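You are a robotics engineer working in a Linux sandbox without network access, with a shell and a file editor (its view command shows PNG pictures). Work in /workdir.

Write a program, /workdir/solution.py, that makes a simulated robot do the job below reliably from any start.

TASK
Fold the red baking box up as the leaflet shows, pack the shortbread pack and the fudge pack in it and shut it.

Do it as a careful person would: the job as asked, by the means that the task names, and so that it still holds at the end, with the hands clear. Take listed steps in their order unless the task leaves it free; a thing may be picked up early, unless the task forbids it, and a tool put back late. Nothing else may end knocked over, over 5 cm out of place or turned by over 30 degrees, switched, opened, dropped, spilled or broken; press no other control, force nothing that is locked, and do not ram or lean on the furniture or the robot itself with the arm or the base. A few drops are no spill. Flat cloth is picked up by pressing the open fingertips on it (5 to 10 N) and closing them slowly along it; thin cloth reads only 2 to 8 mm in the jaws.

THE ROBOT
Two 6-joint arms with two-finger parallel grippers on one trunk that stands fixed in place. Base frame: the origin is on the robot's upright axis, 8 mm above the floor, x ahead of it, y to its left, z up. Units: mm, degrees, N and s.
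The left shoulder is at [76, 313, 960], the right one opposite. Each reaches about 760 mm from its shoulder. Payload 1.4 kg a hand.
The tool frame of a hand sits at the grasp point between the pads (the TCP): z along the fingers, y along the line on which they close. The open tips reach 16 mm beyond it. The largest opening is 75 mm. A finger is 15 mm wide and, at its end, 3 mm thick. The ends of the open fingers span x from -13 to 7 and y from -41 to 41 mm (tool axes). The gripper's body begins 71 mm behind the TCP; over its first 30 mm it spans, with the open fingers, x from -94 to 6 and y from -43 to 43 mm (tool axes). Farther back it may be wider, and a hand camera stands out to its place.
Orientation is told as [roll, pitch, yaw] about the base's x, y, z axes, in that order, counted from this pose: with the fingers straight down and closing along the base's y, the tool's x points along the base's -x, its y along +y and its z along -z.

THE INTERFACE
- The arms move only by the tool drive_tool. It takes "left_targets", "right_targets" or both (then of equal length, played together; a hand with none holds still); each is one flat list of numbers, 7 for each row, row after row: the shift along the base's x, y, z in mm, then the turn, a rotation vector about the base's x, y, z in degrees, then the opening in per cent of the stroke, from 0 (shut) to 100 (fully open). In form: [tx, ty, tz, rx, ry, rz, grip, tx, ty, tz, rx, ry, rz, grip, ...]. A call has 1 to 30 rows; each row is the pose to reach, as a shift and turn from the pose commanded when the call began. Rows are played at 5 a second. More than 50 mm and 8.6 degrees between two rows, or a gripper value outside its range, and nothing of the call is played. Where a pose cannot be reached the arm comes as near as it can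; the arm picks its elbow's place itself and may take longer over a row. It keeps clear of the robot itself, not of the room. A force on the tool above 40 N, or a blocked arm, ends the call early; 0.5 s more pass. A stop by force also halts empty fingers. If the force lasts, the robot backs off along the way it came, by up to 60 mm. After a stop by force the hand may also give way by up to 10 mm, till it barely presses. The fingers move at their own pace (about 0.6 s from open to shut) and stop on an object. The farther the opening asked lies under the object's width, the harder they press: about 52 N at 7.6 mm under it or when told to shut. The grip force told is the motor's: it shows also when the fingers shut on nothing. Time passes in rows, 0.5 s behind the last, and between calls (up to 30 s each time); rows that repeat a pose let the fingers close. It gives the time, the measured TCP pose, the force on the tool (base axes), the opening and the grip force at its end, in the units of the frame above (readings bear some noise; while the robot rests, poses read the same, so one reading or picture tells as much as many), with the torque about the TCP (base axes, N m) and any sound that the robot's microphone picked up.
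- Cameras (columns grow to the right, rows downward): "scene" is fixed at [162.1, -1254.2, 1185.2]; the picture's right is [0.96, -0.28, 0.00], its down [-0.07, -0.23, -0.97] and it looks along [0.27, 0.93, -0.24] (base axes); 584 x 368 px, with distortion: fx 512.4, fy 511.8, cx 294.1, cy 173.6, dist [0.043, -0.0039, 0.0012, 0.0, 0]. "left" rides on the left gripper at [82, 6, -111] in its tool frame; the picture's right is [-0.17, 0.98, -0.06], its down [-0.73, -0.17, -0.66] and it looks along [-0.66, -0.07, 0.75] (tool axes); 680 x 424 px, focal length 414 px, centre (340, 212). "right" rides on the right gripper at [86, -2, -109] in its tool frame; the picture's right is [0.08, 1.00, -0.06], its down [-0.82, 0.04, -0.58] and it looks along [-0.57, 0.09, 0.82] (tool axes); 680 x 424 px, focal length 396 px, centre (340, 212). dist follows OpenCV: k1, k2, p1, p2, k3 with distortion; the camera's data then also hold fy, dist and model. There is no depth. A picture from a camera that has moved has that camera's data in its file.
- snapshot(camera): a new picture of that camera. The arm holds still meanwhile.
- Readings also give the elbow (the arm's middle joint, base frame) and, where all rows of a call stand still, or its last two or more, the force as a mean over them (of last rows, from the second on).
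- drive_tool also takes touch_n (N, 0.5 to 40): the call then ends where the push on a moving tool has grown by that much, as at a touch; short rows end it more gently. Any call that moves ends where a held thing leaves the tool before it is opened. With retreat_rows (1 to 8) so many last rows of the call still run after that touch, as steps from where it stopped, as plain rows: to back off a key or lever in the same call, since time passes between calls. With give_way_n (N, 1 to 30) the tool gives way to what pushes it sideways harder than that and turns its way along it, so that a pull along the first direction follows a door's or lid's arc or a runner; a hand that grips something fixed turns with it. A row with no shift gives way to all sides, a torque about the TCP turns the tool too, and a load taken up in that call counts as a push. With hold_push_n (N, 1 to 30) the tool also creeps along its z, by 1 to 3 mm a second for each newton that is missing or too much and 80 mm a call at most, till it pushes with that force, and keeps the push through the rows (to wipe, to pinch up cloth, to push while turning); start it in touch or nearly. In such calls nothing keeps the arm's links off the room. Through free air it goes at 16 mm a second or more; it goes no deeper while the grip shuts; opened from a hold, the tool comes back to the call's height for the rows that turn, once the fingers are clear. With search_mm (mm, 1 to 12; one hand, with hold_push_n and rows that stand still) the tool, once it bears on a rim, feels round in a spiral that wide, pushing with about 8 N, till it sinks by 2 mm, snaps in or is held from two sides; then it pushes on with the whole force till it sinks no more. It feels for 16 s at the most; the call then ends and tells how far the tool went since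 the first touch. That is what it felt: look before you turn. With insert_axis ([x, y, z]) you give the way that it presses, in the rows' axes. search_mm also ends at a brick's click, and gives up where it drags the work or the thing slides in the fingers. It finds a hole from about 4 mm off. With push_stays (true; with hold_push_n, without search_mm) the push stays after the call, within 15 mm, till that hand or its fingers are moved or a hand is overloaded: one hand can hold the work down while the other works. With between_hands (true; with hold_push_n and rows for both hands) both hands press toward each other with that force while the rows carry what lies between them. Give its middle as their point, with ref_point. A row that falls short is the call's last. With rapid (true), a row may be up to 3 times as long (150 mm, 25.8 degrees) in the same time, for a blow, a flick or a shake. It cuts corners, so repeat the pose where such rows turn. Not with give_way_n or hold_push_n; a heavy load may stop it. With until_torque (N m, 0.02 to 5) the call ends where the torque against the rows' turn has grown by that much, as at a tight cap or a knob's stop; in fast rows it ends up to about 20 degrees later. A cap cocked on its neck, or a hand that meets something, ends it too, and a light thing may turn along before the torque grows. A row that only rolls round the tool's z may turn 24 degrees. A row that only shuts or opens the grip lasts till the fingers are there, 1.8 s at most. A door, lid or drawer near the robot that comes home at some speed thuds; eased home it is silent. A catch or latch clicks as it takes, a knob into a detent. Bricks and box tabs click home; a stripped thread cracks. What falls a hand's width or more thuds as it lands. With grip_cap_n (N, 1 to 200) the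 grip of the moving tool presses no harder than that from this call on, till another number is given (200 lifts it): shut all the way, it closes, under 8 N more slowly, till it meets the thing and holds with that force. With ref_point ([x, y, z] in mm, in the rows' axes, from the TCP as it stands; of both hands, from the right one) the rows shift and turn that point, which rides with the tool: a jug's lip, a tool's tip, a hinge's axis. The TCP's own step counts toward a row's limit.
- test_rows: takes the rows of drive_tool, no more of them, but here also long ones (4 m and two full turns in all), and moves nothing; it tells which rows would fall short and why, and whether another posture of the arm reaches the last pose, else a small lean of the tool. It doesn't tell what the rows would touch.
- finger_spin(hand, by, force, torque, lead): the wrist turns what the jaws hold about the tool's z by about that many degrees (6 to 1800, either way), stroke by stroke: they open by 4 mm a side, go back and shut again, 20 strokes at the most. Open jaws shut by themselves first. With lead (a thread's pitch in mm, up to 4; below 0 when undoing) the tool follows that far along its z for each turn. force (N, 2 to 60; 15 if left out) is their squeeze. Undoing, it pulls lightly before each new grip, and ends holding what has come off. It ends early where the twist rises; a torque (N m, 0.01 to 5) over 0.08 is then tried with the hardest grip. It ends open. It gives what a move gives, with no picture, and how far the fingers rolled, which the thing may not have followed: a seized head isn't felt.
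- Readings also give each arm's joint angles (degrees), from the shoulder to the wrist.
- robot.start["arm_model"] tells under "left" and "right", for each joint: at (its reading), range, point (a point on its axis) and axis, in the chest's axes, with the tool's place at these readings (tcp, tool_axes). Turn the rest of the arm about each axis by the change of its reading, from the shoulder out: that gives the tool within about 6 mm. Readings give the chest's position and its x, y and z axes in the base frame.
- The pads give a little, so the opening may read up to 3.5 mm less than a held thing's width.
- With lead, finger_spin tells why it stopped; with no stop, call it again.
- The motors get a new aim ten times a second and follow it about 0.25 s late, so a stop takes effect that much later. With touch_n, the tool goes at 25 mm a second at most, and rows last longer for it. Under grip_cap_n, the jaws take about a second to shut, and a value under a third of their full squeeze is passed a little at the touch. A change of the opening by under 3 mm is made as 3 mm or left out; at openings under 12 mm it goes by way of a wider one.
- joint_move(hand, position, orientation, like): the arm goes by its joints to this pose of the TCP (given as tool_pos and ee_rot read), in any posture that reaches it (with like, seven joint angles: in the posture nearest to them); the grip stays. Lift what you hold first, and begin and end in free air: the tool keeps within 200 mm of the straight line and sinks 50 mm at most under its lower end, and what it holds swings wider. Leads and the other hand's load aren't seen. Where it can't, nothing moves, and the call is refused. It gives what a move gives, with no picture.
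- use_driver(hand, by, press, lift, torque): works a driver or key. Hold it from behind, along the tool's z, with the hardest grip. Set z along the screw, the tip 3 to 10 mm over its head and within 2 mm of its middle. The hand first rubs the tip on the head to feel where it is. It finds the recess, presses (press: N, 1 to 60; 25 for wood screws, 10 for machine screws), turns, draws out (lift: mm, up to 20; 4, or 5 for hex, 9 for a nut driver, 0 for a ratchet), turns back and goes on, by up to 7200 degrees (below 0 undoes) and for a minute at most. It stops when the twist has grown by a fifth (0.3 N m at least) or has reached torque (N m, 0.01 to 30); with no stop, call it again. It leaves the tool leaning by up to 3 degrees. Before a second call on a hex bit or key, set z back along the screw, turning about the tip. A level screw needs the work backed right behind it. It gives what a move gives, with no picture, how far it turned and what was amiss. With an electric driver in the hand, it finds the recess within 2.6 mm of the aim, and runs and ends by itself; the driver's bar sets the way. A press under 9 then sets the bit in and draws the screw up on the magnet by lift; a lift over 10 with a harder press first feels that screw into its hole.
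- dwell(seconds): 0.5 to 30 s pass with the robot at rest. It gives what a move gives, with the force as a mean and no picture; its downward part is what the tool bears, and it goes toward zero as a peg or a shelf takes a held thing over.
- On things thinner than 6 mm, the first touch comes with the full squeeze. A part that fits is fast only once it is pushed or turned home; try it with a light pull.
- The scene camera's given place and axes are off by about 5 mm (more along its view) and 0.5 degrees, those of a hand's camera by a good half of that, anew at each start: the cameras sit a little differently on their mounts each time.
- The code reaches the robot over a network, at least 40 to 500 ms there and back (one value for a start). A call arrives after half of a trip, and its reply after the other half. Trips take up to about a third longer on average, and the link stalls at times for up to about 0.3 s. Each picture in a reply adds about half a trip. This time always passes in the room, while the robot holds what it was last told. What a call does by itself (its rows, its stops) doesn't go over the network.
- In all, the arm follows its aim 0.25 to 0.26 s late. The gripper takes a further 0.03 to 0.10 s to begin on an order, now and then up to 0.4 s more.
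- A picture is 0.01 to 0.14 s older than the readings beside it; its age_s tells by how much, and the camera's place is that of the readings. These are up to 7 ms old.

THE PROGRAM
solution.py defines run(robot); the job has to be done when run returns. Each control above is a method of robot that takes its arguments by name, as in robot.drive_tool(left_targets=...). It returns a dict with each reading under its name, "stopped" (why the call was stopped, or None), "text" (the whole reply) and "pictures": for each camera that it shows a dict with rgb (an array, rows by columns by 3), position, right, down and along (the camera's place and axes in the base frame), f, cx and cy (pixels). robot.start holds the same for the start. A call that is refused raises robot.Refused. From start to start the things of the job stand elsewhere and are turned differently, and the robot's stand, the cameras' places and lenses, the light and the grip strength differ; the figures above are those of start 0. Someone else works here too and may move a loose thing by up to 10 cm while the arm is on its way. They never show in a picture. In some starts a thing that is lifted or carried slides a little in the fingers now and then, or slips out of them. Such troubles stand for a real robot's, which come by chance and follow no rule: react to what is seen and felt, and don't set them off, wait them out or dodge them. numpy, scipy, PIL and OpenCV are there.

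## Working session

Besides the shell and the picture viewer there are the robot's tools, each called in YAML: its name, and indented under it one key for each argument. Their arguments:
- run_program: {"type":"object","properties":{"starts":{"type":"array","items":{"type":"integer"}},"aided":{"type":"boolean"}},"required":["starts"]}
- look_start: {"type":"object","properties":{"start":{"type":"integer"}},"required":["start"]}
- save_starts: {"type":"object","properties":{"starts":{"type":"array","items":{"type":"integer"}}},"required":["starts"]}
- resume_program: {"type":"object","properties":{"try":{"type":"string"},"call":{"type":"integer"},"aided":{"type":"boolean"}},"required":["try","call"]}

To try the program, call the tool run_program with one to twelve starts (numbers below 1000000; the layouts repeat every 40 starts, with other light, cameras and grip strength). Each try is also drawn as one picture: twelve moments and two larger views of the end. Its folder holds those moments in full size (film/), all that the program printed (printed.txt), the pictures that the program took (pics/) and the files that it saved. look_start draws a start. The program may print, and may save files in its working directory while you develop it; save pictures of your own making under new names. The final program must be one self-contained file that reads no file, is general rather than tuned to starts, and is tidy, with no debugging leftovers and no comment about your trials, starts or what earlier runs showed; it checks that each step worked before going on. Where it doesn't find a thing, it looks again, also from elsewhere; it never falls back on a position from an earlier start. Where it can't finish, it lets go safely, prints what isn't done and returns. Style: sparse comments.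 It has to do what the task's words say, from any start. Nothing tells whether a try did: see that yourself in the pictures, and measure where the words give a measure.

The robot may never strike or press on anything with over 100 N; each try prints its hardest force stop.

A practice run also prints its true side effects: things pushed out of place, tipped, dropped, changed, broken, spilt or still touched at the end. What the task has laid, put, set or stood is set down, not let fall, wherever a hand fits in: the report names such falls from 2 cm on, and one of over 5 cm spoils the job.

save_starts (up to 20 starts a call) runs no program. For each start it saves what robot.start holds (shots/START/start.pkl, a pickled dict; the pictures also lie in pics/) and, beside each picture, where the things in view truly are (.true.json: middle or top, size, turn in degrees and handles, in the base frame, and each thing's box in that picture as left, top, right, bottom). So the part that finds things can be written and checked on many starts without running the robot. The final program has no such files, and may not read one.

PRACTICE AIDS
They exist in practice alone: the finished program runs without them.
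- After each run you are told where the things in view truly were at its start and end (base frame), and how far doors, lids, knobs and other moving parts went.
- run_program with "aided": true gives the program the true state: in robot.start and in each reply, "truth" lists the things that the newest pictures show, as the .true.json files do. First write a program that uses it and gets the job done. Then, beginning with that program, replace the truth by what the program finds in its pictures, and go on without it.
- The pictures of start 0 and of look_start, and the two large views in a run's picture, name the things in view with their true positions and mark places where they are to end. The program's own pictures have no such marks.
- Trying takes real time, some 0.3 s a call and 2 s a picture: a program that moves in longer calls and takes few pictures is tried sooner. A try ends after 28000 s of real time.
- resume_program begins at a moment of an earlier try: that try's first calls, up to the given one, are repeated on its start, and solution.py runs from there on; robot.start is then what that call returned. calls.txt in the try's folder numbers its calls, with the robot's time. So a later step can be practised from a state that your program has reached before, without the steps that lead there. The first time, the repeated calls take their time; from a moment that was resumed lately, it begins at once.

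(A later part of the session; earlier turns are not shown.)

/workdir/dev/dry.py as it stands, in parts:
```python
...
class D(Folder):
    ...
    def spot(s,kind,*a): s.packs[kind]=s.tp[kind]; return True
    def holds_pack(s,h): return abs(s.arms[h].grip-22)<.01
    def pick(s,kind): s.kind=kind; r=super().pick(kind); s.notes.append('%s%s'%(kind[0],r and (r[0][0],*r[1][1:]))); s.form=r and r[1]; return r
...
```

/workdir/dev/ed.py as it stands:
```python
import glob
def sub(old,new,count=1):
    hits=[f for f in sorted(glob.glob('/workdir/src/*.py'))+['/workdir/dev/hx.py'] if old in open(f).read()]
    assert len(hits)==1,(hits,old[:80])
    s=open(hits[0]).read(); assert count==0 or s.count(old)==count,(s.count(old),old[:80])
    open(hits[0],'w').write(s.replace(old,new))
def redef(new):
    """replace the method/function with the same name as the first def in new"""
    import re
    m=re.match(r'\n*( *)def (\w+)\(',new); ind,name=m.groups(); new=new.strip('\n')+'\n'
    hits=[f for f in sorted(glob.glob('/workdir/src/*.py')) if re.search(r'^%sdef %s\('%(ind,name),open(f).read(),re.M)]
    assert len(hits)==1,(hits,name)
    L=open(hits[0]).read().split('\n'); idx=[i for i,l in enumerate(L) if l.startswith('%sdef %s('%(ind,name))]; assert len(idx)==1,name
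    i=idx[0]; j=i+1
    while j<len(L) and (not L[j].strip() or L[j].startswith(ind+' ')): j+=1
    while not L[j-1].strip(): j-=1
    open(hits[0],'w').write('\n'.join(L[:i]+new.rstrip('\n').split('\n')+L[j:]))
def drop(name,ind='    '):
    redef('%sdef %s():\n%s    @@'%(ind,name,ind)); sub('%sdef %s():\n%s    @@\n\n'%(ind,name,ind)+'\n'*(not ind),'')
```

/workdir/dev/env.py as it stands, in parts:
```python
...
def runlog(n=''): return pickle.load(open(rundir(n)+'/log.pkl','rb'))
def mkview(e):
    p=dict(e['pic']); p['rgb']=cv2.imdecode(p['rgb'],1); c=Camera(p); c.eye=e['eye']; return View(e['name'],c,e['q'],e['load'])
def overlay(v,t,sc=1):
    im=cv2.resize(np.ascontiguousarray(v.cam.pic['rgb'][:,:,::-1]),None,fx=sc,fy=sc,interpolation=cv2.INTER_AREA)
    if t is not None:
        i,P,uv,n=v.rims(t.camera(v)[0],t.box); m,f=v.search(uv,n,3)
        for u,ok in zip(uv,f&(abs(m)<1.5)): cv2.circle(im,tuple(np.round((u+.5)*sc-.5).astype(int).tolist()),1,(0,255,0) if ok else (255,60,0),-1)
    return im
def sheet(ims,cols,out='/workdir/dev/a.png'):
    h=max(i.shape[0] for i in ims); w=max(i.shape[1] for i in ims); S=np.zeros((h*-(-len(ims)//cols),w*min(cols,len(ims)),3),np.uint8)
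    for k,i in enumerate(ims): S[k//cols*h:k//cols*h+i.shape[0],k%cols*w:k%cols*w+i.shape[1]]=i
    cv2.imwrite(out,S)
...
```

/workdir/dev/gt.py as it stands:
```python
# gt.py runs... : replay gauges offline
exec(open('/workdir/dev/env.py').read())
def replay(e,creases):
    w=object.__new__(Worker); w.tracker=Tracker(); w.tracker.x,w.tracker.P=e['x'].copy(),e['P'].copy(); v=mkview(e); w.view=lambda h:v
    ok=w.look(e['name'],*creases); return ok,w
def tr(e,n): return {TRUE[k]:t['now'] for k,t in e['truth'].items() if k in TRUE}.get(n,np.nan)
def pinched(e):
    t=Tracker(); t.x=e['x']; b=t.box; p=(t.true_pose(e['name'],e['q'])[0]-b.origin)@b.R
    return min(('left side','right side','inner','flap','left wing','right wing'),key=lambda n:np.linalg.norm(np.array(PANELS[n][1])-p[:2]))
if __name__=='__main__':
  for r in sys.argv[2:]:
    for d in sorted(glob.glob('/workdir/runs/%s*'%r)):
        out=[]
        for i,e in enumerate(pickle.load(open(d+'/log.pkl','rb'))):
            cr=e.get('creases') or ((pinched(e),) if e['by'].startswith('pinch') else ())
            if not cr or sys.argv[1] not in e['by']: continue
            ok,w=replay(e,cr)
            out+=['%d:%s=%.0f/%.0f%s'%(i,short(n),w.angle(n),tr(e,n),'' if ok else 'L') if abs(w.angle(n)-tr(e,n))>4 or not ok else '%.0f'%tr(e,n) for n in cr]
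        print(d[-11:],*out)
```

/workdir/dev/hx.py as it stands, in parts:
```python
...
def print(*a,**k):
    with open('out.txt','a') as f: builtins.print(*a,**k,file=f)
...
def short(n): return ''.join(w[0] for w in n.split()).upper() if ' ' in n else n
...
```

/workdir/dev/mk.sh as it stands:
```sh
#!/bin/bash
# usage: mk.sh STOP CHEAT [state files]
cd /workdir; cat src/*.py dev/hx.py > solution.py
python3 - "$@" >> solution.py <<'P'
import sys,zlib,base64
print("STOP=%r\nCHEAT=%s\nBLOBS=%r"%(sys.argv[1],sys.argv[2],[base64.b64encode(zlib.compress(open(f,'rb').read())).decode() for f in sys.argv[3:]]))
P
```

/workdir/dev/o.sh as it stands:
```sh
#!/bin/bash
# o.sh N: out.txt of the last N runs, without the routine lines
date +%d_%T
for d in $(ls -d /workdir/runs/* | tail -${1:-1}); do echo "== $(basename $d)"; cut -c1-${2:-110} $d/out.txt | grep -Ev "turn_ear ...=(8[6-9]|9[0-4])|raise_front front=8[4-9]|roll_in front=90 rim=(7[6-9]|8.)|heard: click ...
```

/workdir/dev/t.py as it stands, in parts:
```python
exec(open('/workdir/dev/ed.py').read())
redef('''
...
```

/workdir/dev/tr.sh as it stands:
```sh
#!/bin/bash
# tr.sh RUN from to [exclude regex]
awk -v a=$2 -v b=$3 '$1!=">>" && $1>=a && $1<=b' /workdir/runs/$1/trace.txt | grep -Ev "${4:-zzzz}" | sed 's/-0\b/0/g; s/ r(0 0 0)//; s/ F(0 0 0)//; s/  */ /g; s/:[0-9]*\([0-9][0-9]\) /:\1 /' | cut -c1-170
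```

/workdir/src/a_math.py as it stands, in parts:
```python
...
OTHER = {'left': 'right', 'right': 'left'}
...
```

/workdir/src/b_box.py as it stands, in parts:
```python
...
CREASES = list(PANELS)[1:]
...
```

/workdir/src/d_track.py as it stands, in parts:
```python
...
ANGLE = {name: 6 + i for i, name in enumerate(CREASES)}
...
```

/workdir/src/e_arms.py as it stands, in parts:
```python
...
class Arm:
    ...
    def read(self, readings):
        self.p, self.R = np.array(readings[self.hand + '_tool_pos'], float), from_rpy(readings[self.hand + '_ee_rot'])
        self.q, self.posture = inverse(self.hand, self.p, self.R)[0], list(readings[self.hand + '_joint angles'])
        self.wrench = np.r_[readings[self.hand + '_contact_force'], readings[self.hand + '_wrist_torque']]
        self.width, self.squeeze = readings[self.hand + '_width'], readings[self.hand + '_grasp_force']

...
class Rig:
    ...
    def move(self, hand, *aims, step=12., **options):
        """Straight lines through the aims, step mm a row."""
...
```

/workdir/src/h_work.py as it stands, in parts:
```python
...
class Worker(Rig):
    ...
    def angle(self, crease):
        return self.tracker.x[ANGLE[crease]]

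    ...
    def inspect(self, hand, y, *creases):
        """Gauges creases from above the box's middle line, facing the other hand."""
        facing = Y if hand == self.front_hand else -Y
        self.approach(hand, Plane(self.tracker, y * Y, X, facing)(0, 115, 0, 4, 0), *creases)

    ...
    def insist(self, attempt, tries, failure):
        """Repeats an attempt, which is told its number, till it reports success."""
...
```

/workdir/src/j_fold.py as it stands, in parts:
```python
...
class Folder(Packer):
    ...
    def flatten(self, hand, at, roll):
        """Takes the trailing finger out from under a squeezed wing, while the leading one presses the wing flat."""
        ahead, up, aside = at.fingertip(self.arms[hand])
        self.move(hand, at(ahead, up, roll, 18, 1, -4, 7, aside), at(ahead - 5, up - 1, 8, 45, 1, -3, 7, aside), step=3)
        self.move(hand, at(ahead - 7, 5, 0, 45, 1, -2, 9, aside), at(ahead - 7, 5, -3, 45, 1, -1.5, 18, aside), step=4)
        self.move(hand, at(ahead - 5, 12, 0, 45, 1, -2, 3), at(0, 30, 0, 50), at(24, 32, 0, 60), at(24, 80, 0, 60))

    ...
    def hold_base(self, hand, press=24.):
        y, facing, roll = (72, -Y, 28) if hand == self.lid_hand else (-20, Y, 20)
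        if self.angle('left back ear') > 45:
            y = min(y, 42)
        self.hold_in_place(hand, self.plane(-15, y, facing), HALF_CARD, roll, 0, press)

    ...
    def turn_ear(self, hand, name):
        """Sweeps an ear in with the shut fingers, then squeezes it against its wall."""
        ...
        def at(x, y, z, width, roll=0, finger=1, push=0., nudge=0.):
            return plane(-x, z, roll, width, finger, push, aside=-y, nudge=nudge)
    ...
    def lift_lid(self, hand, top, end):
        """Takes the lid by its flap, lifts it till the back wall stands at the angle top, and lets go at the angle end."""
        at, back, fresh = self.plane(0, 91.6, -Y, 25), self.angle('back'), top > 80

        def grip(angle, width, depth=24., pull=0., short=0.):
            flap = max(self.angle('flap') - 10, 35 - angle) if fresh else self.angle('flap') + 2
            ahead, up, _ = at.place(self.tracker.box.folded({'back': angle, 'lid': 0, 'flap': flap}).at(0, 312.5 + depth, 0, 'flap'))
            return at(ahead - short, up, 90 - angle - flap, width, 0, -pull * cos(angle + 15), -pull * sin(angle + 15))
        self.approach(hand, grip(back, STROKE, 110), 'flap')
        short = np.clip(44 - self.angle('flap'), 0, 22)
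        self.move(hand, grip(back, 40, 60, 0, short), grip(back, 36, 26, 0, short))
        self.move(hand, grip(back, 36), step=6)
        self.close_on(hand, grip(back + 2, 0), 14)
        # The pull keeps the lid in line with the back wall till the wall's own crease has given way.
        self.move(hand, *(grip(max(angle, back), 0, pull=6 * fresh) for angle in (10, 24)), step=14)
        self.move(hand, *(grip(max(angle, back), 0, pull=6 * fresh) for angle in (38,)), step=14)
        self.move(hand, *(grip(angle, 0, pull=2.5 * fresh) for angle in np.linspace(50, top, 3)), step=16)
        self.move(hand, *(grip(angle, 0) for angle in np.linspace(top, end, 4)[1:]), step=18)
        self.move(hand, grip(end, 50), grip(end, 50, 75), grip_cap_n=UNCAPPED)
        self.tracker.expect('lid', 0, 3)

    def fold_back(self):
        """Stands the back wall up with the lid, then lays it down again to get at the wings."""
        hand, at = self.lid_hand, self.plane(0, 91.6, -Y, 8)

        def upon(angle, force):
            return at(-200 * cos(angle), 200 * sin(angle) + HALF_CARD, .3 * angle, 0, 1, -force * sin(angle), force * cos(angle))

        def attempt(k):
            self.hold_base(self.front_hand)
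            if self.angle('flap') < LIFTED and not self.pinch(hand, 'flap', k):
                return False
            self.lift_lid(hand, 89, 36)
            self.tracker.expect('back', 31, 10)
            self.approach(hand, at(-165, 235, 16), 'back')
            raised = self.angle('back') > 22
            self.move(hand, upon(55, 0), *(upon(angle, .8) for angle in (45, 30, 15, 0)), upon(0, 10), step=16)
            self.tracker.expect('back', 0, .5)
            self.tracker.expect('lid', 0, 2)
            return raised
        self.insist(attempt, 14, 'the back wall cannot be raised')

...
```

resume_program:
  try: "073_start47"
  call: 267
  aided: true

```text
start 47: the program ran to its end; ended at 840 s after 222 calls; force stops 0; side effects: baking box is still touched; baking box back is still touched; picture: runs/075_start47/film.png
truly, at the start (base frame, mm): red baking box middle [456.0, -155.0, 735.0], turned 11.0 degrees; shortbread pack middle [413.0, -555.0, 743.0], turned -156.0 degrees; red baking box inside top [456.0, -154.0, 736.0], turned 11.0 degrees; fudge pack middle [485.0, 279.0, 743.0], turned 110.0 degrees; red baking box lid flap middle [394.0, 171.0, 735.0], turned to 0.0 degrees (shut 90.0, open 0.0); red baking box left front ear middle [369.0, -291.0, 735.0], turned to -0.0 degrees (shut 90.0, open 0.0); red baking box left lid wing middle [314.0, 51.0, 735.0], turned to 0.0 degrees (shut 90.0, open 0.0); red baking box lid middle [414.0, 67.0, 735.0], turned to 0.0 degrees (shut 90.0, open 0.0); red baking box inner wall middle [487.0, -322.0, 735.0], turned to 0.0 degrees (shut 90.0, open 0.0); red baking box right lid wing middle [512.0, 89.0, 735.0], turned to 0.0 degrees (shut 90.0, open 0.0); red baking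 box wall top middle [482.0, -296.0, 735.0], turned to -0.0 degrees (shut 90.0, open 0.0)
truly, at the end (base frame, mm): red baking box middle [386.0, -24.0, 735.0], turned 1.0 degrees; shortbread pack middle [413.0, -555.0, 743.0], turned -156.0 degrees; red baking box inside top [386.0, -22.0, 736.0], turned 1.0 degrees; fudge pack middle [416.0, 391.0, 743.0], turned -173.0 degrees; red baking box back wall middle [384.0, 92.0, 735.0], turned to -0.0 degrees (shut 90.0, open 0.0); red baking box left back ear middle [325.0, 63.0, 759.0], turned to 91.3 degrees (shut 90.0, open 0.0); red baking box right back ear middle [444.0, 66.0, 759.0], turned to 88.5 degrees (shut 90.0, open 0.0); red baking box lid flap middle [381.0, 299.0, 757.0], turned to 58.5 degrees (shut 90.0, open 0.0); red baking box left side middle [299.0, -25.0, 759.0], turned to 89.2 degrees (shut 90.0, open 0.0); red baking box right side middle [472.0, -22.0, 759.0], turned to 89.2 degrees (shut 90.0, open 0.0); red baking box lid middle [382.0, 203.0, 738.0], turned to 1.8 degrees (shut 90.0, open 0.0); red baking box left lid wing middle [299.0, 204.0, 756.0], turned to 86.2 degrees (shut 90.0, open 0.0); red baking box right lid wing middle [464.0, 206.0, 756.0], turned to 91.4 degrees (shut 90.0, open 0.0); red baking box inner wall middle [387.0, -108.0, 759.0], turned to 89.3 degrees (shut 90.0, open 0.0); red baking box wall top middle [387.0, -112.0, 783.0], turned to 89.9 degrees (shut 90.0, open 0.0)
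truly, parts that move: red baking box lid flap turns from 90 (shut) to 0 (open) degrees: 0 at the start, 0 to 114.7 on the way, 58.5 at the end; red baking box left front ear turns from 90 (shut) to 0 (open) degrees: -0 at the start, -0 to 89.6 on the way, 89.6 at the end; red baking box left lid wing turns from 90 (shut) to 0 (open) degrees: 0 at the start, 0 to 149.8 on the way, 86.2 at the end; red baking box lid turns from 90 (shut) to 0 (open) degrees: 0 at the start, 0 to 16.2 on the way, 1.8 at the end; red baking box inner wall turns from 90 (shut) to 0 (open) degrees: 0 at the start, 0 to 89.3 on the way, 89.3 at the end; red baking box right lid wing turns from 90 (shut) to 0 (open) degrees: 0 at the start, 0 to 172 on the way, 91.4 at the end; red baking box wall top turns from 90 (shut) to 0 (open) degrees: -0 at the start, -0 to 90 on the way, 89.9 at the end; red baking box front wall turns from 90 (shut) to 0 (open) degrees: 89.4 at the start, 89.4 to 89.4 on the way, 89.4 at the end
```

```bash
cd /workdir; dev/o.sh 1; grep -h "lift_lid\|flatten" runs/075*/trace.txt | cut -c1-120
```

```text
04_18:34:52
== 075_start47
0-flap=23|1+flap=23|290 lift_lid back=26 lid=4 flap=18|267 fold_back back=0 lid=0 flap=18|0-RW=6|1-RW=30|2-RW=34|3+RW=76|360 look#13 l pinch:1365 (-4 5 -1 1) RW=87/76|4+RW=78|5+RW=92|0-LW=19|1-LW=38|2+LW=76|3+LW=80|4+LW=82|5+LW=84|463 look#33 l pinch:1365 (-2 5 0 1) LW=90/84|6+LW=86|flap=58|END t=840 calls=489 pics=38|
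293 look#4 l lift_lid:1594  (-4 5 -1 1) flap=24/23
294 lift_lid:1596 l (2 354 27) e(2 1 14) r(-3 -0 1) F(2 -3 -5) |9 w35/0 
295 lift_lid:1597 l (6 334 27) e(6 2 14) r(-2 -2 1) F(1 -3 -5) |5 w35/0 
298 lift_lid:1600 l (-4 310 105) e(-4 -2 0) r(-1 0 -0) F(1 4 3) |7 w2/27  flap=11 lid=8 back=18
299 lift_lid:1601 l (-3 280 152) e(-3 -1 -3) r(-0 1 -0) F(0 4 5) |7 w2/26  lid=16 back=25
300 lift_lid:1602 l (-3 91 243) e(-3 1 -1) r(0 1 -0) F(0 -1 2) |10 w2/27  flap=12 back=77 lid=14 RBE=89
301 lift_lid:1603 l (-3 287 145) e(-3 1 -3) r(1 0 -0) F(-0 0 1) |4 w2/26  flap=15 lid=4 back=31
302 lift_lid:1604 l (-1 318 188) e(-1 0 1) r(0 0 -0) F(0 0 0) |6 w50/0  flap=18 back=26
>> 290 lift_lid back=26 lid=4 flap=18
354 flatten:1402 l (77 266 15) e(17 2 5) r(1 -3 -0) F(-5 -1 -6) |8 w45/3  RW=115
355 flatten:1403 l (83 264 5) e(25 0 -0) r(0 -5 -1) F(-3 -1 -15) |16 w46/6  RW=95
356 flatten:1404 l (106 269 79) e(-0 1 -1) r(1 0 -0) F(0 -0 -0) |2 w60/0  RW=76 lid=4
368 flatten:1402 l (79 267 14) e(16 1 4) r(1 -4 -0) F(-5 -1 -6) |6 w45/3  RW=112
369 flatten:1403 l (84 266 4) e(23 -1 -1) r(-0 -5 -1) F(-4 -0 -14) |15 w46/5  RW=95
370 flatten:1404 l (105 269 78) e(-1 1 -2) r(0 0 -0) F(-0 -0 1) |3 w60/0  RW=78 lid=4
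382 flatten:1402 l (73 267 14) e(14 1 3) r(1 -3 -1) F(-5 -1 -7) |7 w46/2  RW=135
383 flatten:1403 l (67 266 5) e(11 0 0) r(1 -2 -1) F(-2 -0 -18) |17 w45/1  RW=172
384 flatten:1404 l (105 269 78) e(-1 1 -2) r(0 0 -0) F(0 -0 0) |5 w60/0  RW=92 lid=2
412 flatten:1402 l (-81 270 14) e(-16 -1 -2) r(-1 3 1) F(5 1 -5) |4 w45/2  LW=102
413 flatten:1403 l (-83 270 5) e(-20 -1 -0) r(-1 4 0) F(2 1 -19) |18 w46/7  LW=93
414 flatten:1404 l (-106 270 81) e(0 2 1) r(-0 -0 0) F(0 -0 -0) |3 w60/0  LW=76 lid=4
426 flatten:1402 l (-81 271 14) e(-15 -1 -2) r(-0 3 0) F(4 0 -5) |3 w46/3  LW=105
427 flatten:1403 l (-84 271 4) e(-20 -1 -1) r(-1 3 0) F(2 1 -17) |17 w47/8  LW=92
428 flatten:1404 l (-105 269 81) e(1 1 1) r(0 -0 0) F(-0 -0 -1) |2 w60/0  LW=80 lid=4
442 flatten:1402 l (-81 268 14) e(-17 -1 -1) r(-0 4 0) F(5 1 -6) |3 w45/2  LW=103
443 flatten:1403 l (-83 269 4) e(-21 -1 -1) r(-1 4 0) F(2 1 -18) |15 w46/7  LW=96
444 flatten:1404 l (-107 270 81) e(-1 2 1) r(-0 -0 0) F(0 -0 1) |3 w60/0  LW=82 lid=4
457 flatten:1402 l (-80 270 14) e(-17 -0 -1) r(-1 3 1) F(5 1 -5) |3 w45/2  LW=105
458 flatten:1403 l (-83 269 4) e(-22 -1 -1) r(-1 4 0) F(2 1 -17) |17 w47/7  LW=96
459 flatten:1404 l (-106 270 81) e(-0 2 1) r(-0 -0 0) F(0 0 0) |2 w60/0  LW=84 lid=3
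472 flatten:1402 l (-80 270 14) e(-17 -1 -1) r(-0 3 1) F(5 1 -6) |3 w45/3  LW=116
473 flatten:1403 l (-85 270 5) e(-24 -0 -0) r(-1 5 1) F(3 1 -18) |19 w46/8  LW=101
474 flatten:1404 l (-106 270 80) e(-0 2 0) r(0 -0 0) F(0 -0 0) |2 w60/0  LW=86 lid=3
```

```bash
cd /workdir; dev/tr.sh 075_start47 336 353 'look|settle' | grep "W="; dev/tr.sh 075_start47 392 411 'look|settle' | grep "W="; cat > /tmp/e.py <<'E'
exec(open('/workdir/dev/ed.py').read())
sub("at(ahead, up, roll, 18, 1, -4, 7, aside), at(ahead - 5, up - 1, 8, 45, 1, -3, 7, aside), step=3)","at(ahead, up, roll, 18, 1, -6, 17, aside), at(ahead - 5, up - 3, 4, 45, 1, -5, 17, aside), step=3)")
sub("at(ahead - 7, 5, 0, 45, 1, -2, 9, aside), at(ahead - 7, 5, -3, 45, 1, -1.5, 18, aside), step=4)","at(ahead - 7, 5, -3, 45, 1, -2.5, 20, aside), step=4)")
sub("""        self.move(hand, *(grip(max(angle, back), 0, pull=6 * fresh) for angle in (10, 24)), step=14)
        self.move(hand, *(grip(max(angle, back), 0, pull=6 * fresh) for angle in (38,)), step=14)
""","""        self.move(hand, *(grip(max(angle, back), 0, pull=5 * fresh) for angle in (10, 24, 38)), step=14)
""")
sub("self.lift_lid(hand, 89, 36)","self.lift_lid(hand, 95, 36)")
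redef('''
    def turn_ears(self, end):
        hand, lookout, press = (self.lid_hand, 115, 18) if end == 'back' else (self.front_hand, -115, 24)
        ears = [f'right {end} ear', f'left {end} ear']

        def attempt(k):
            self.hold_base(OTHER[hand], press)
            for ear in ears:
                if self.angle(ear) < 86.5 - k and (k or self.angle(ear) < 70):
                    self.turn_ear(hand, ear)
            self.inspect(hand, lookout, *ears)
            return min(map(self.angle, ears)) >= 85.5 - k
        self.insist(attempt, 6, f'the {end} ears do not stay in')

    def fold_ears(self):
        self.turn_ears('back')
        self.turn_ears('front')
'''.replace('def turn_ears(self, end)','def fold_ears(self, end)',1))
sub('def fold_ears(self, end)','def turn_ears(self, end)')
sub("if self.angle(ear) < 86.5 - k and (k or self.angle(ear) < 70):","if self.angle(ear) < (87.5 - k if k else 70):")
sub(">= 85.5 - k",">= 86.5 - k")
sub("""        self.insist(attempt, 14, 'the back wall cannot be raised')""","""        # An ear that stands out over the crease would wedge the wall.
        self.turn_ears('back')
        self.insist(attempt, 14, 'the back wall cannot be raised')""")
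E
python3 /tmp/e.py; export OMP_NUM_THREADS=1; sed -i "s/^    def holds_pack/    def pinch(s,h,n,*a): s.tracker.x[ANGLE[n]]+=5*('wing' in n); return super().pinch(h,n,*a)\n    def holds_pack/" dev/dry.py; python3 dev/dry.py fold "[(150,0),(340,0)]" | grep -v "pinch\|bend\|turn_ear"; dev/mk.sh none 0 runs/073_start4[57]/state_fold_back*
```

```text
343 pinch:86 l (58 264 5) e(4 -3 3) r(-1 0 0) F(-5 1 -22) |19 w49/8 RW=72
344 pinch:94 l (51 267 15) e(-1 -1 1) |3 w74/0 RW=34
352 pinch:86 l (51 265 5) e(1 -3 2) r(-1 2 0) F(-4 1 -24) |20 w40/0 RW=99
353 pinch:89 l (50 264 2) e(0 -3 -1) r(-1 0 0) F(-6 1 -22) |24 w18/0 RW=144
394 pinch:86 l (-55 270 7) e(-2 3 4) r(1 0 0) F(4 0 -24) |26 w51/0 LW=19
403 pinch:86 l (-56 270 7) e(-2 1 5) F(4 0 -24) |27 w50/8 LW=80
404 pinch:94 l (-52 268 15) e(0 0 1) F(0 0 -1) |2 w74/0 LW=38
410 pinch:86 l (-54 271 6) e(-2 2 4) r(0 -2 -1) F(4 -1 -22) |25 w36/0 LW=104
411 pinch:89 l (-56 271 7) e(-4 3 5) r(1 1 -1) F(5 0 -25) |26 w17/0 LW=144
150/0 (245, 2057, 52)
340/0 (245, 2055, 52)
seat:221 hand 150/0:42 340/0:42 
seat:222 hand 150/0:42 340/0:42 
tuck:338 hand 150/0:29 340/0:29 
tuck:339 hand 150/0:34 340/0:34 
```

resume_program:
  try: "073_start47"
  call: 267
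  aided: true

```text
start 47: the program ran to its end; ended at 1226 s after 452 calls; force stops 0; side effects: none; picture: runs/076_start47/film.png
truly, at the start (base frame, mm): red baking box middle [456.0, -155.0, 735.0], turned 11.0 degrees; shortbread pack middle [413.0, -555.0, 743.0], turned -156.0 degrees; red baking box inside top [456.0, -154.0, 736.0], turned 11.0 degrees; fudge pack middle [485.0, 279.0, 743.0], turned 110.0 degrees; red baking box lid flap middle [394.0, 171.0, 735.0], turned to 0.0 degrees (shut 90.0, open 0.0); red baking box left front ear middle [369.0, -291.0, 735.0], turned to -0.0 degrees (shut 90.0, open 0.0); red baking box left lid wing middle [314.0, 51.0, 735.0], turned to 0.0 degrees (shut 90.0, open 0.0); red baking box lid middle [414.0, 67.0, 735.0], turned to 0.0 degrees (shut 90.0, open 0.0); red baking box inner wall middle [487.0, -322.0, 735.0], turned to 0.0 degrees (shut 90.0, open 0.0); red baking box right lid wing middle [512.0, 89.0, 735.0], turned to 0.0 degrees (shut 90.0, open 0.0); red baking box wall top middle [482.0, -296.0, 735.0], turned to -0.0 degrees (shut 90.0, open 0.0)
truly, at the end (base frame, mm): red baking box middle [391.0, -53.0, 735.0], turned 4.0 degrees; shortbread pack middle [389.0, -59.0, 746.0], turned -176.0 degrees; fudge pack middle [385.0, 0.0, 746.0], turned -177.0 degrees; red baking box lid flap middle [379.0, 125.0, 941.0], turned to 73.9 degrees (shut 90.0, open 0.0); red baking box wall top middle [396.0, -141.0, 783.0], turned to 89.8 degrees (shut 90.0, open 0.0); red baking box front wall middle [397.0, -145.0, 759.0], turned to 89.4 degrees (shut 90.0, open 0.0); red baking box lid middle [381.0, 106.0, 849.0], turned to 21.9 degrees (shut 90.0,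 open 0.0); red baking box inner wall middle [396.0, -137.0, 759.0], turned to 89.4 degrees (shut 90.0, open 0.0); red baking box right front ear middle [454.0, -137.0, 759.0], turned to 89.6 degrees (shut 90.0, open 0.0); red baking box left lid wing middle [297.0, 85.0, 859.0], turned to 82.6 degrees (shut 90.0, open 0.0); red baking box right lid wing middle [467.0, 96.0, 859.0], turned to 77.5 degrees (shut 90.0, open 0.0); leaflet middle [723.0, -315.0, 866.0], turned -97.0 degrees; red baking box left side middle [304.0, -58.0, 759.0], turned to 89.2 degrees (shut 90.0, open 0.0); red baking box back wall middle [384.0, 56.0, 752.0], turned to 45.0 degrees (shut 90.0, open 0.0); christmas card middle [699.0, -608.0, 793.0], turned -121.0 degrees; red baking box right side middle [477.0, -47.0, 759.0], turned to 89.1 degrees (shut 90.0, open 0.0)
truly, parts that move: red baking box lid flap turns from 90 (shut) to 0 (open) degrees: 0 at the start, 0 to 132.9 on the way, 73.9 at the end; red baking box left front ear turns from 90 (shut) to 0 (open) degrees: -0 at the start, -0 to 89.6 on the way, 89.6 at the end; red baking box left lid wing turns from 90 (shut) to 0 (open) degrees: 0 at the start, 0 to 144.9 on the way, 82.6 at the end; red baking box lid turns from 90 (shut) to 0 (open) degrees: 0 at the start, -0.9 to 42.8 on the way, 21.9 at the end; red baking box inner wall turns from 90 (shut) to 0 (open) degrees: 0 at the start, 0 to 89.4 on the way, 89.4 at the end; red baking box right lid wing turns from 90 (shut) to 0 (open) degrees: 0 at the start, 0 to 144 on the way, 77.5 at the end; red baking box wall top turns from 90 (shut) to 0 (open) degrees: -0 at the start, -0 to 90 on the way, 89.8 at the end; red baking box front wall turns from 90 (shut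) to 0 (open) degrees: 89.4 at the start, 89.4 to 90.4 on the way, 89.4 at the end
```

```bash
cd /workdir; dev/o.sh 1; grep -h "lift_lid\|flatten" runs/076*/trace.txt | cut -c1-120
```

```text
04_18:50:29
== 076_start47
280 turn_ear RBE=95|0-flap=23|1+flap=23|303 lift_lid back=29 lid=0 flap=18|267 fold_back back=0 lid=0 flap=18|0-RW=0|1-RW=0|2-RW=0|3-RW=6|4-RW=28|5+RW=67|6+RW=74|7+RW=74|8+RW=77|9+RW=79|10+RW=81|458 look#33 l pinch:1365 (-6 4 0 0) RW=90/81|460 look#34 l pinch:1367 (-6 4 0 0) RW=87/81|11+RW=81|474 look#36 l pinch:1365 (-6 5 0 1) RW=87/81|476 look#37 l pinch:1367 (-6 4 0 0) RW=87/81|12+RW=81|488 look#39 l pinch:1365 (-5 5 0 1) RW=87/81|490 look#40 l pinch:1367 (-5 5 0 1) RW=87/81|13+RW=83|0-LW=4|1-LW=27|2+LW=68|3+LW=76|4+LW=80|5+LW=80|6+LW=82|599 look#59 l pinch:1365 (-2 4 1 0) LW=87/82|601 look#60 l pinch:1367 (-1 4 1 1) LW=87/82|7+LW=83|flap=60|677 lift_lid back=8 lid=-1 flap=60|689 swing_lid back=91 lid=42 flap=60|698 look#74 r tuck:1674 LOST (3 -31 1 0) lid=71/42 flap=59/128|695 tuck back=45 lid=22 flap=74|714 look#75 r inspect:1005 (-2 5 1 1) lid=88/22 back=89/45 flap=89/74|716 look#76 r inspect:1005 (-3 7 1 1) lid=87/22 back=89/45 flap=89/74|END t=1226 calls=719 pics=77|
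306 look#7 l lift_lid:1598  (-4 5 -1 -0) flap=24/23
307 lift_lid:1600 l (3 352 29) e(3 -1 14) r(-4 0 1) F(2 -3 -6) |8 w35/0 
308 lift_lid:1601 l (6 333 28) e(6 1 15) r(-3 -1 1) F(1 -3 -5) |6 w36/0 
311 lift_lid:1604 l (-1 280 155) e(-1 -0 -0) r(-0 0 -0) F(0 3 4) |6 w2/14  flap=12 lid=10 back=30
312 lift_lid:1605 l (-0 66 244) e(-0 1 2) r(0 -0 -0) F(0 -1 1) |11 w2/14  flap=14 back=86
313 lift_lid:1606 l (-1 288 145) e(-1 2 -3) r(1 0 0) F(-0 0 2) |1 w2/15  flap=17 lid=-0 back=35
314 lift_lid:1607 l (0 318 186) e(0 0 -1) r(0 0 0) F(-1 1 2) |2 w50/0  back=29
>> 303 lift_lid back=29 lid=-0 flap=18
378 flatten:1402 l (89 265 10) e(25 -0 2) r(0 -5 -1) F(-8 -1 -12) |15 w44/0  RW=85
379 flatten:1403 l (87 265 4) e(25 1 -1) r(0 -5 -1) F(-5 -1 -16) |16 w45/0  RW=81
380 flatten:1404 l (106 269 79) e(-0 1 -1) r(0 0 0) F(0 -0 0) |3 w60/0  RW=67
394 flatten:1402 l (85 264 9) e(25 -0 1) r(-0 -5 -1) F(-9 -1 -12) |15 w44/0  RW=91
395 flatten:1403 l (85 265 3) e(27 0 -2) r(0 -5 -1) F(-5 -1 -17) |16 w44/0  RW=85
396 flatten:1404 l (105 269 79) e(-1 1 -1) r(0 0 -0) F(-0 -0 0) |4 w60/0  RW=74
408 flatten:1402 l (88 264 9) e(24 -0 1) r(-0 -5 -1) F(-8 -1 -12) |14 w44/0  RW=86
409 flatten:1403 l (86 265 3) e(24 0 -2) r(1 -5 -1) F(-5 -1 -16) |17 w44/0  RW=82
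410 flatten:1404 l (105 269 79) e(-1 1 -1) r(0 0 0) F(-0 -0 0) |4 w60/0  RW=74
422 flatten:1402 l (84 263 10) e(24 -0 2) r(-0 -5 -1) F(-8 -1 -12) |14 w44/0  RW=93
423 flatten:1403 l (82 264 4) e(24 -0 -1) r(0 -5 -1) F(-5 -1 -16) |17 w44/0  RW=89
424 flatten:1404 l (105 269 78) e(-1 1 -2) r(0 0 0) F(-0 -0 1) |2 w60/0  RW=77
438 flatten:1402 l (87 264 10) e(27 -0 2) r(0 -5 -1) F(-9 -1 -12) |15 w44/0  RW=90
439 flatten:1403 l (86 265 4) e(27 -0 -1) r(0 -5 -1) F(-5 -1 -16) |16 w44/0  RW=84
440 flatten:1404 l (105 269 79) e(-1 1 -1) r(0 1 -0) F(0 -0 -1) |4 w60/0  RW=79
452 flatten:1402 l (85 264 10) e(25 -1 2) r(0 -5 -1) F(-9 -1 -12) |14 w44/0  RW=92
453 flatten:1403 l (82 265 4) e(24 0 -1) r(0 -5 -1) F(-5 -1 -15) |17 w44/0  RW=88
454 flatten:1404 l (105 269 78) e(-1 1 -2) r(0 0 -0) F(0 -0 0) |3 w60/0  RW=81
468 flatten:1402 l (87 263 10) e(26 -1 2) r(-0 -5 -1) F(-9 -1 -11) |15 w44/0  RW=89
469 flatten:1403 l (86 264 4) e(27 0 -1) r(0 -6 -1) F(-5 -1 -16) |16 w44/0  RW=84
470 flatten:1404 l (105 268 79) e(-1 -0 -1) r(0 0 -0) F(-0 -0 1) |3 w60/0  RW=81
482 flatten:1402 l (88 263 10) e(26 -1 2) r(0 -5 -1) F(-9 -1 -12) |15 w44/0  RW=86
483 flatten:1403 l (87 265 4) e(26 1 -1) r(0 -5 -1) F(-5 -1 -16) |17 w45/0  RW=82
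484 flatten:1404 l (106 269 78) e(-0 1 -2) r(0 0 0) F(-0 -0 1) |2 w60/0 
496 flatten:1402 l (83 264 10) e(26 -1 2) r(-0 -5 -1) F(-9 -1 -12) |15 w44/0  RW=93
497 flatten:1403 l (81 264 4) e(26 -0 -1) r(0 -5 -1) F(-5 -1 -16) |17 w44/0  RW=89
498 flatten:1404 l (106 269 78) e(-0 1 -2) r(0 0 0) F(-0 -0 1) |3 w60/0  RW=83
530 flatten:1402 l (-102 272 13) e(-33 -1 -2) r(-1 7 1) F(7 1 -14) |15 w44/0  LW=71
531 flatten:1403 l (-102 271 7) e(-35 -1 2) r(-1 7 1) F(4 1 -23) |26 w44/0  LW=68
532 flatten:1404 l (-104 269 81) e(2 1 1) r(-0 -0 -0) F(-0 0 -0) |2 w60/0 
545 flatten:1402 l (-96 269 12) e(-34 -1 -1) r(-1 7 1) F(7 1 -15) |17 w44/0  LW=80
546 flatten:1403 l (-96 269 7) e(-36 -1 2) r(-1 7 1) F(4 1 -23) |24 w44/0  LW=76
547 flatten:1404 l (-105 269 80) e(1 1 -0) r(0 0 0) F(-0 -0 0) |3 w60/0 
561 flatten:1402 l (-98 270 13) e(-34 -1 -0) r(-1 7 1) F(7 1 -16) |15 w44/0  LW=80
562 flatten:1403 l (-98 270 8) e(-36 -1 3) r(-1 7 1) F(4 1 -24) |25 w44/0 
563 flatten:1404 l (-106 269 80) e(-0 1 0) r(-0 -0 0) F(0 0 1) |4 w60/0 
577 flatten:1402 l (-100 270 13) e(-34 -1 0) r(-1 7 1) F(7 1 -15) |15 w44/0  LW=80
578 flatten:1403 l (-100 271 7) e(-36 -1 2) r(-1 7 0) F(4 1 -23) |24 w44/0 
579 flatten:1404 l (-105 269 80) e(1 1 -0) r(-0 -0 0) F(-0 -0 1) |3 w60/0 
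593 flatten:1402 l (-97 269 13) e(-34 -1 -0) r(-1 7 1) F(7 1 -15) |16 w44/0  LW=82
594 flatten:1403 l (-97 269 8) e(-36 -1 3) r(-1 7 1) F(4 1 -24) |23 w44/0 
595 flatten:1404 l (-105 269 81) e(1 1 1) r(-0 -0 0) F(0 -0 -1) |3 w60/0 
609 flatten:1402 l (-98 270 13) e(-34 -1 0) r(-1 7 1) F(7 1 -17) |16 w44/0  LW=83
610 flatten:1403 l (-98 270 7) e(-36 -1 2) r(-1 8 1) F(4 1 -24) |26 w44/0 
611 flatten:1404 l (-105 270 81) e(1 2 1) r(-0 -0 0) F(-0 -0 -0) |2 w60/0 
679 look#72 l lift_lid:1598  (-3 3 1 1) flap=57/60
680 lift_lid:1600 l (-3 325 21) e(-3 -1 -2) r(-0 1 0) F(-0 0 0) |3 w36/0 
681 lift_lid:1601 l (0 325 20) e(0 0 -2) r(-0 -0 0) F(-0 -0 -0) |1 w36/0 
684 lift_lid:1604 l (-1 266 158) e(-1 3 -2) r(1 0 0) F(-1 -1 1) |4 w2/16  lid=3 back=33
685 lift_lid:1605 l (-1 173 221) e(-1 5 -0) r(1 0 -0) F(-1 -1 0) |7 w2/16  flap=62 lid=7 back=57
686 lift_lid:1606 l (-2 306 96) e(-2 3 -3) r(1 0 0) F(-1 -0 2) |3 w2/16  lid=1 back=17
687 lift_lid:1607 l (-0 313 149) e(-0 -0 -0) r(0 -0 0) F(-1 0 2) |3 w50/0  flap=60 lid=-1 back=8
>> 677 lift_lid back=8 lid=-1 flap=60
```

```bash
cd /workdir; cat > dev/gv.py <<'E'
# gv.py run:idx ... : show replayed gauges
__name__='x'; exec(open('/workdir/dev/gt.py').read())
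ims=[]
for a in sys.argv[1:]:
    r,i=a.split(':'); e=runlog(r)[int(i)]; ok,w=replay(e,e.get('creases',())); print(a,ok,['%s %.0f<%.0f/%.0f'%(short(n),w.angle(n),e['x'][ANGLE[n]],tr(e,n)) for n in CREASES if abs(w.angle(n)-tr(e,n))>2.5])
    ims.append(overlay(mkview(e),w.tracker,.9))
sheet(ims,2)
E
python3 dev/gv.py 076:34 076:60 076:74 076:76; dev/tr.sh 076_start47 689 697
```

```text
076:34 True ['LS 84<83/89', 'LFE 94<94/90', 'RS 87<87/90', 'RBE 88<88/95', 'RW 87<90/81']
076:60 True ['LFE 92<92/90', 'LBE 88<88/91', 'LW 87<87/82', 'RBE 88<88/95']
076:74 False ['rim 81<81/90', 'inner 85<85/89', 'lid 71<71/42', 'flap 59<59/128', 'LFE 92<92/90', 'LBE 93<93/101', 'RBE 95<95/91', 'RW 81<81/78']
076:76 True ['rim 80<80/90', 'inner 86<86/89', 'back 89<89/45', 'lid 87<88/22', 'flap 89<89/74', 'LFE 92<92/90', 'LBE 93<93/90', 'RBE 95<95/91', 'RW 81<81/78']
689 look#73 l swing:97 (-3 5 1 0) back=8/8
690 swing_lid:54 l (-3 360 6) e(-3 0 -2) r(0 1 0) |3 w0/40 dB(-3 5 1 0)
691 swing_lid:55 l (1 262 97) e(1 0 -1) F(-1 0 1) |2 w0/40 lid=2 back=31
692 swing_lid:56 l (-1 94 193) e(-1 -1 -2) r(0 1 0) |2 w0/40 lid=8 back=84
693 swing_lid:57 l (0 -6 157) e(0 5 3) F(0 -3 -4) |8 w0/41 lid=42 RW=81 back=91 LBE=93
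694 swing_lid:58 l (0 -48 171) e(0 -13 47) r(-6 0 -1) F(3 -7 -13) |17 w0/41 front=90 LW=84 RW=80 LBE=98 dB(-2 2 23 0)
695 swing:01 r (0 -138 69) e(0 0 -2) F(0 0 1) |3 w0/41 front=89 RW=79 RS=89 LBE=101
696 tuck:71 l (6 -32 143) e(6 -27 56) r(-11 -1 -3) F(1 -3 -13) |14 w0/40 RBE=91 dB(3 -31 1 0)
697 tuck:73 r (0 -73 113) e(0 -34 -25) r(-8 0 0) F(0 5 5) |6 w74/0 flap=126 RW=78
```

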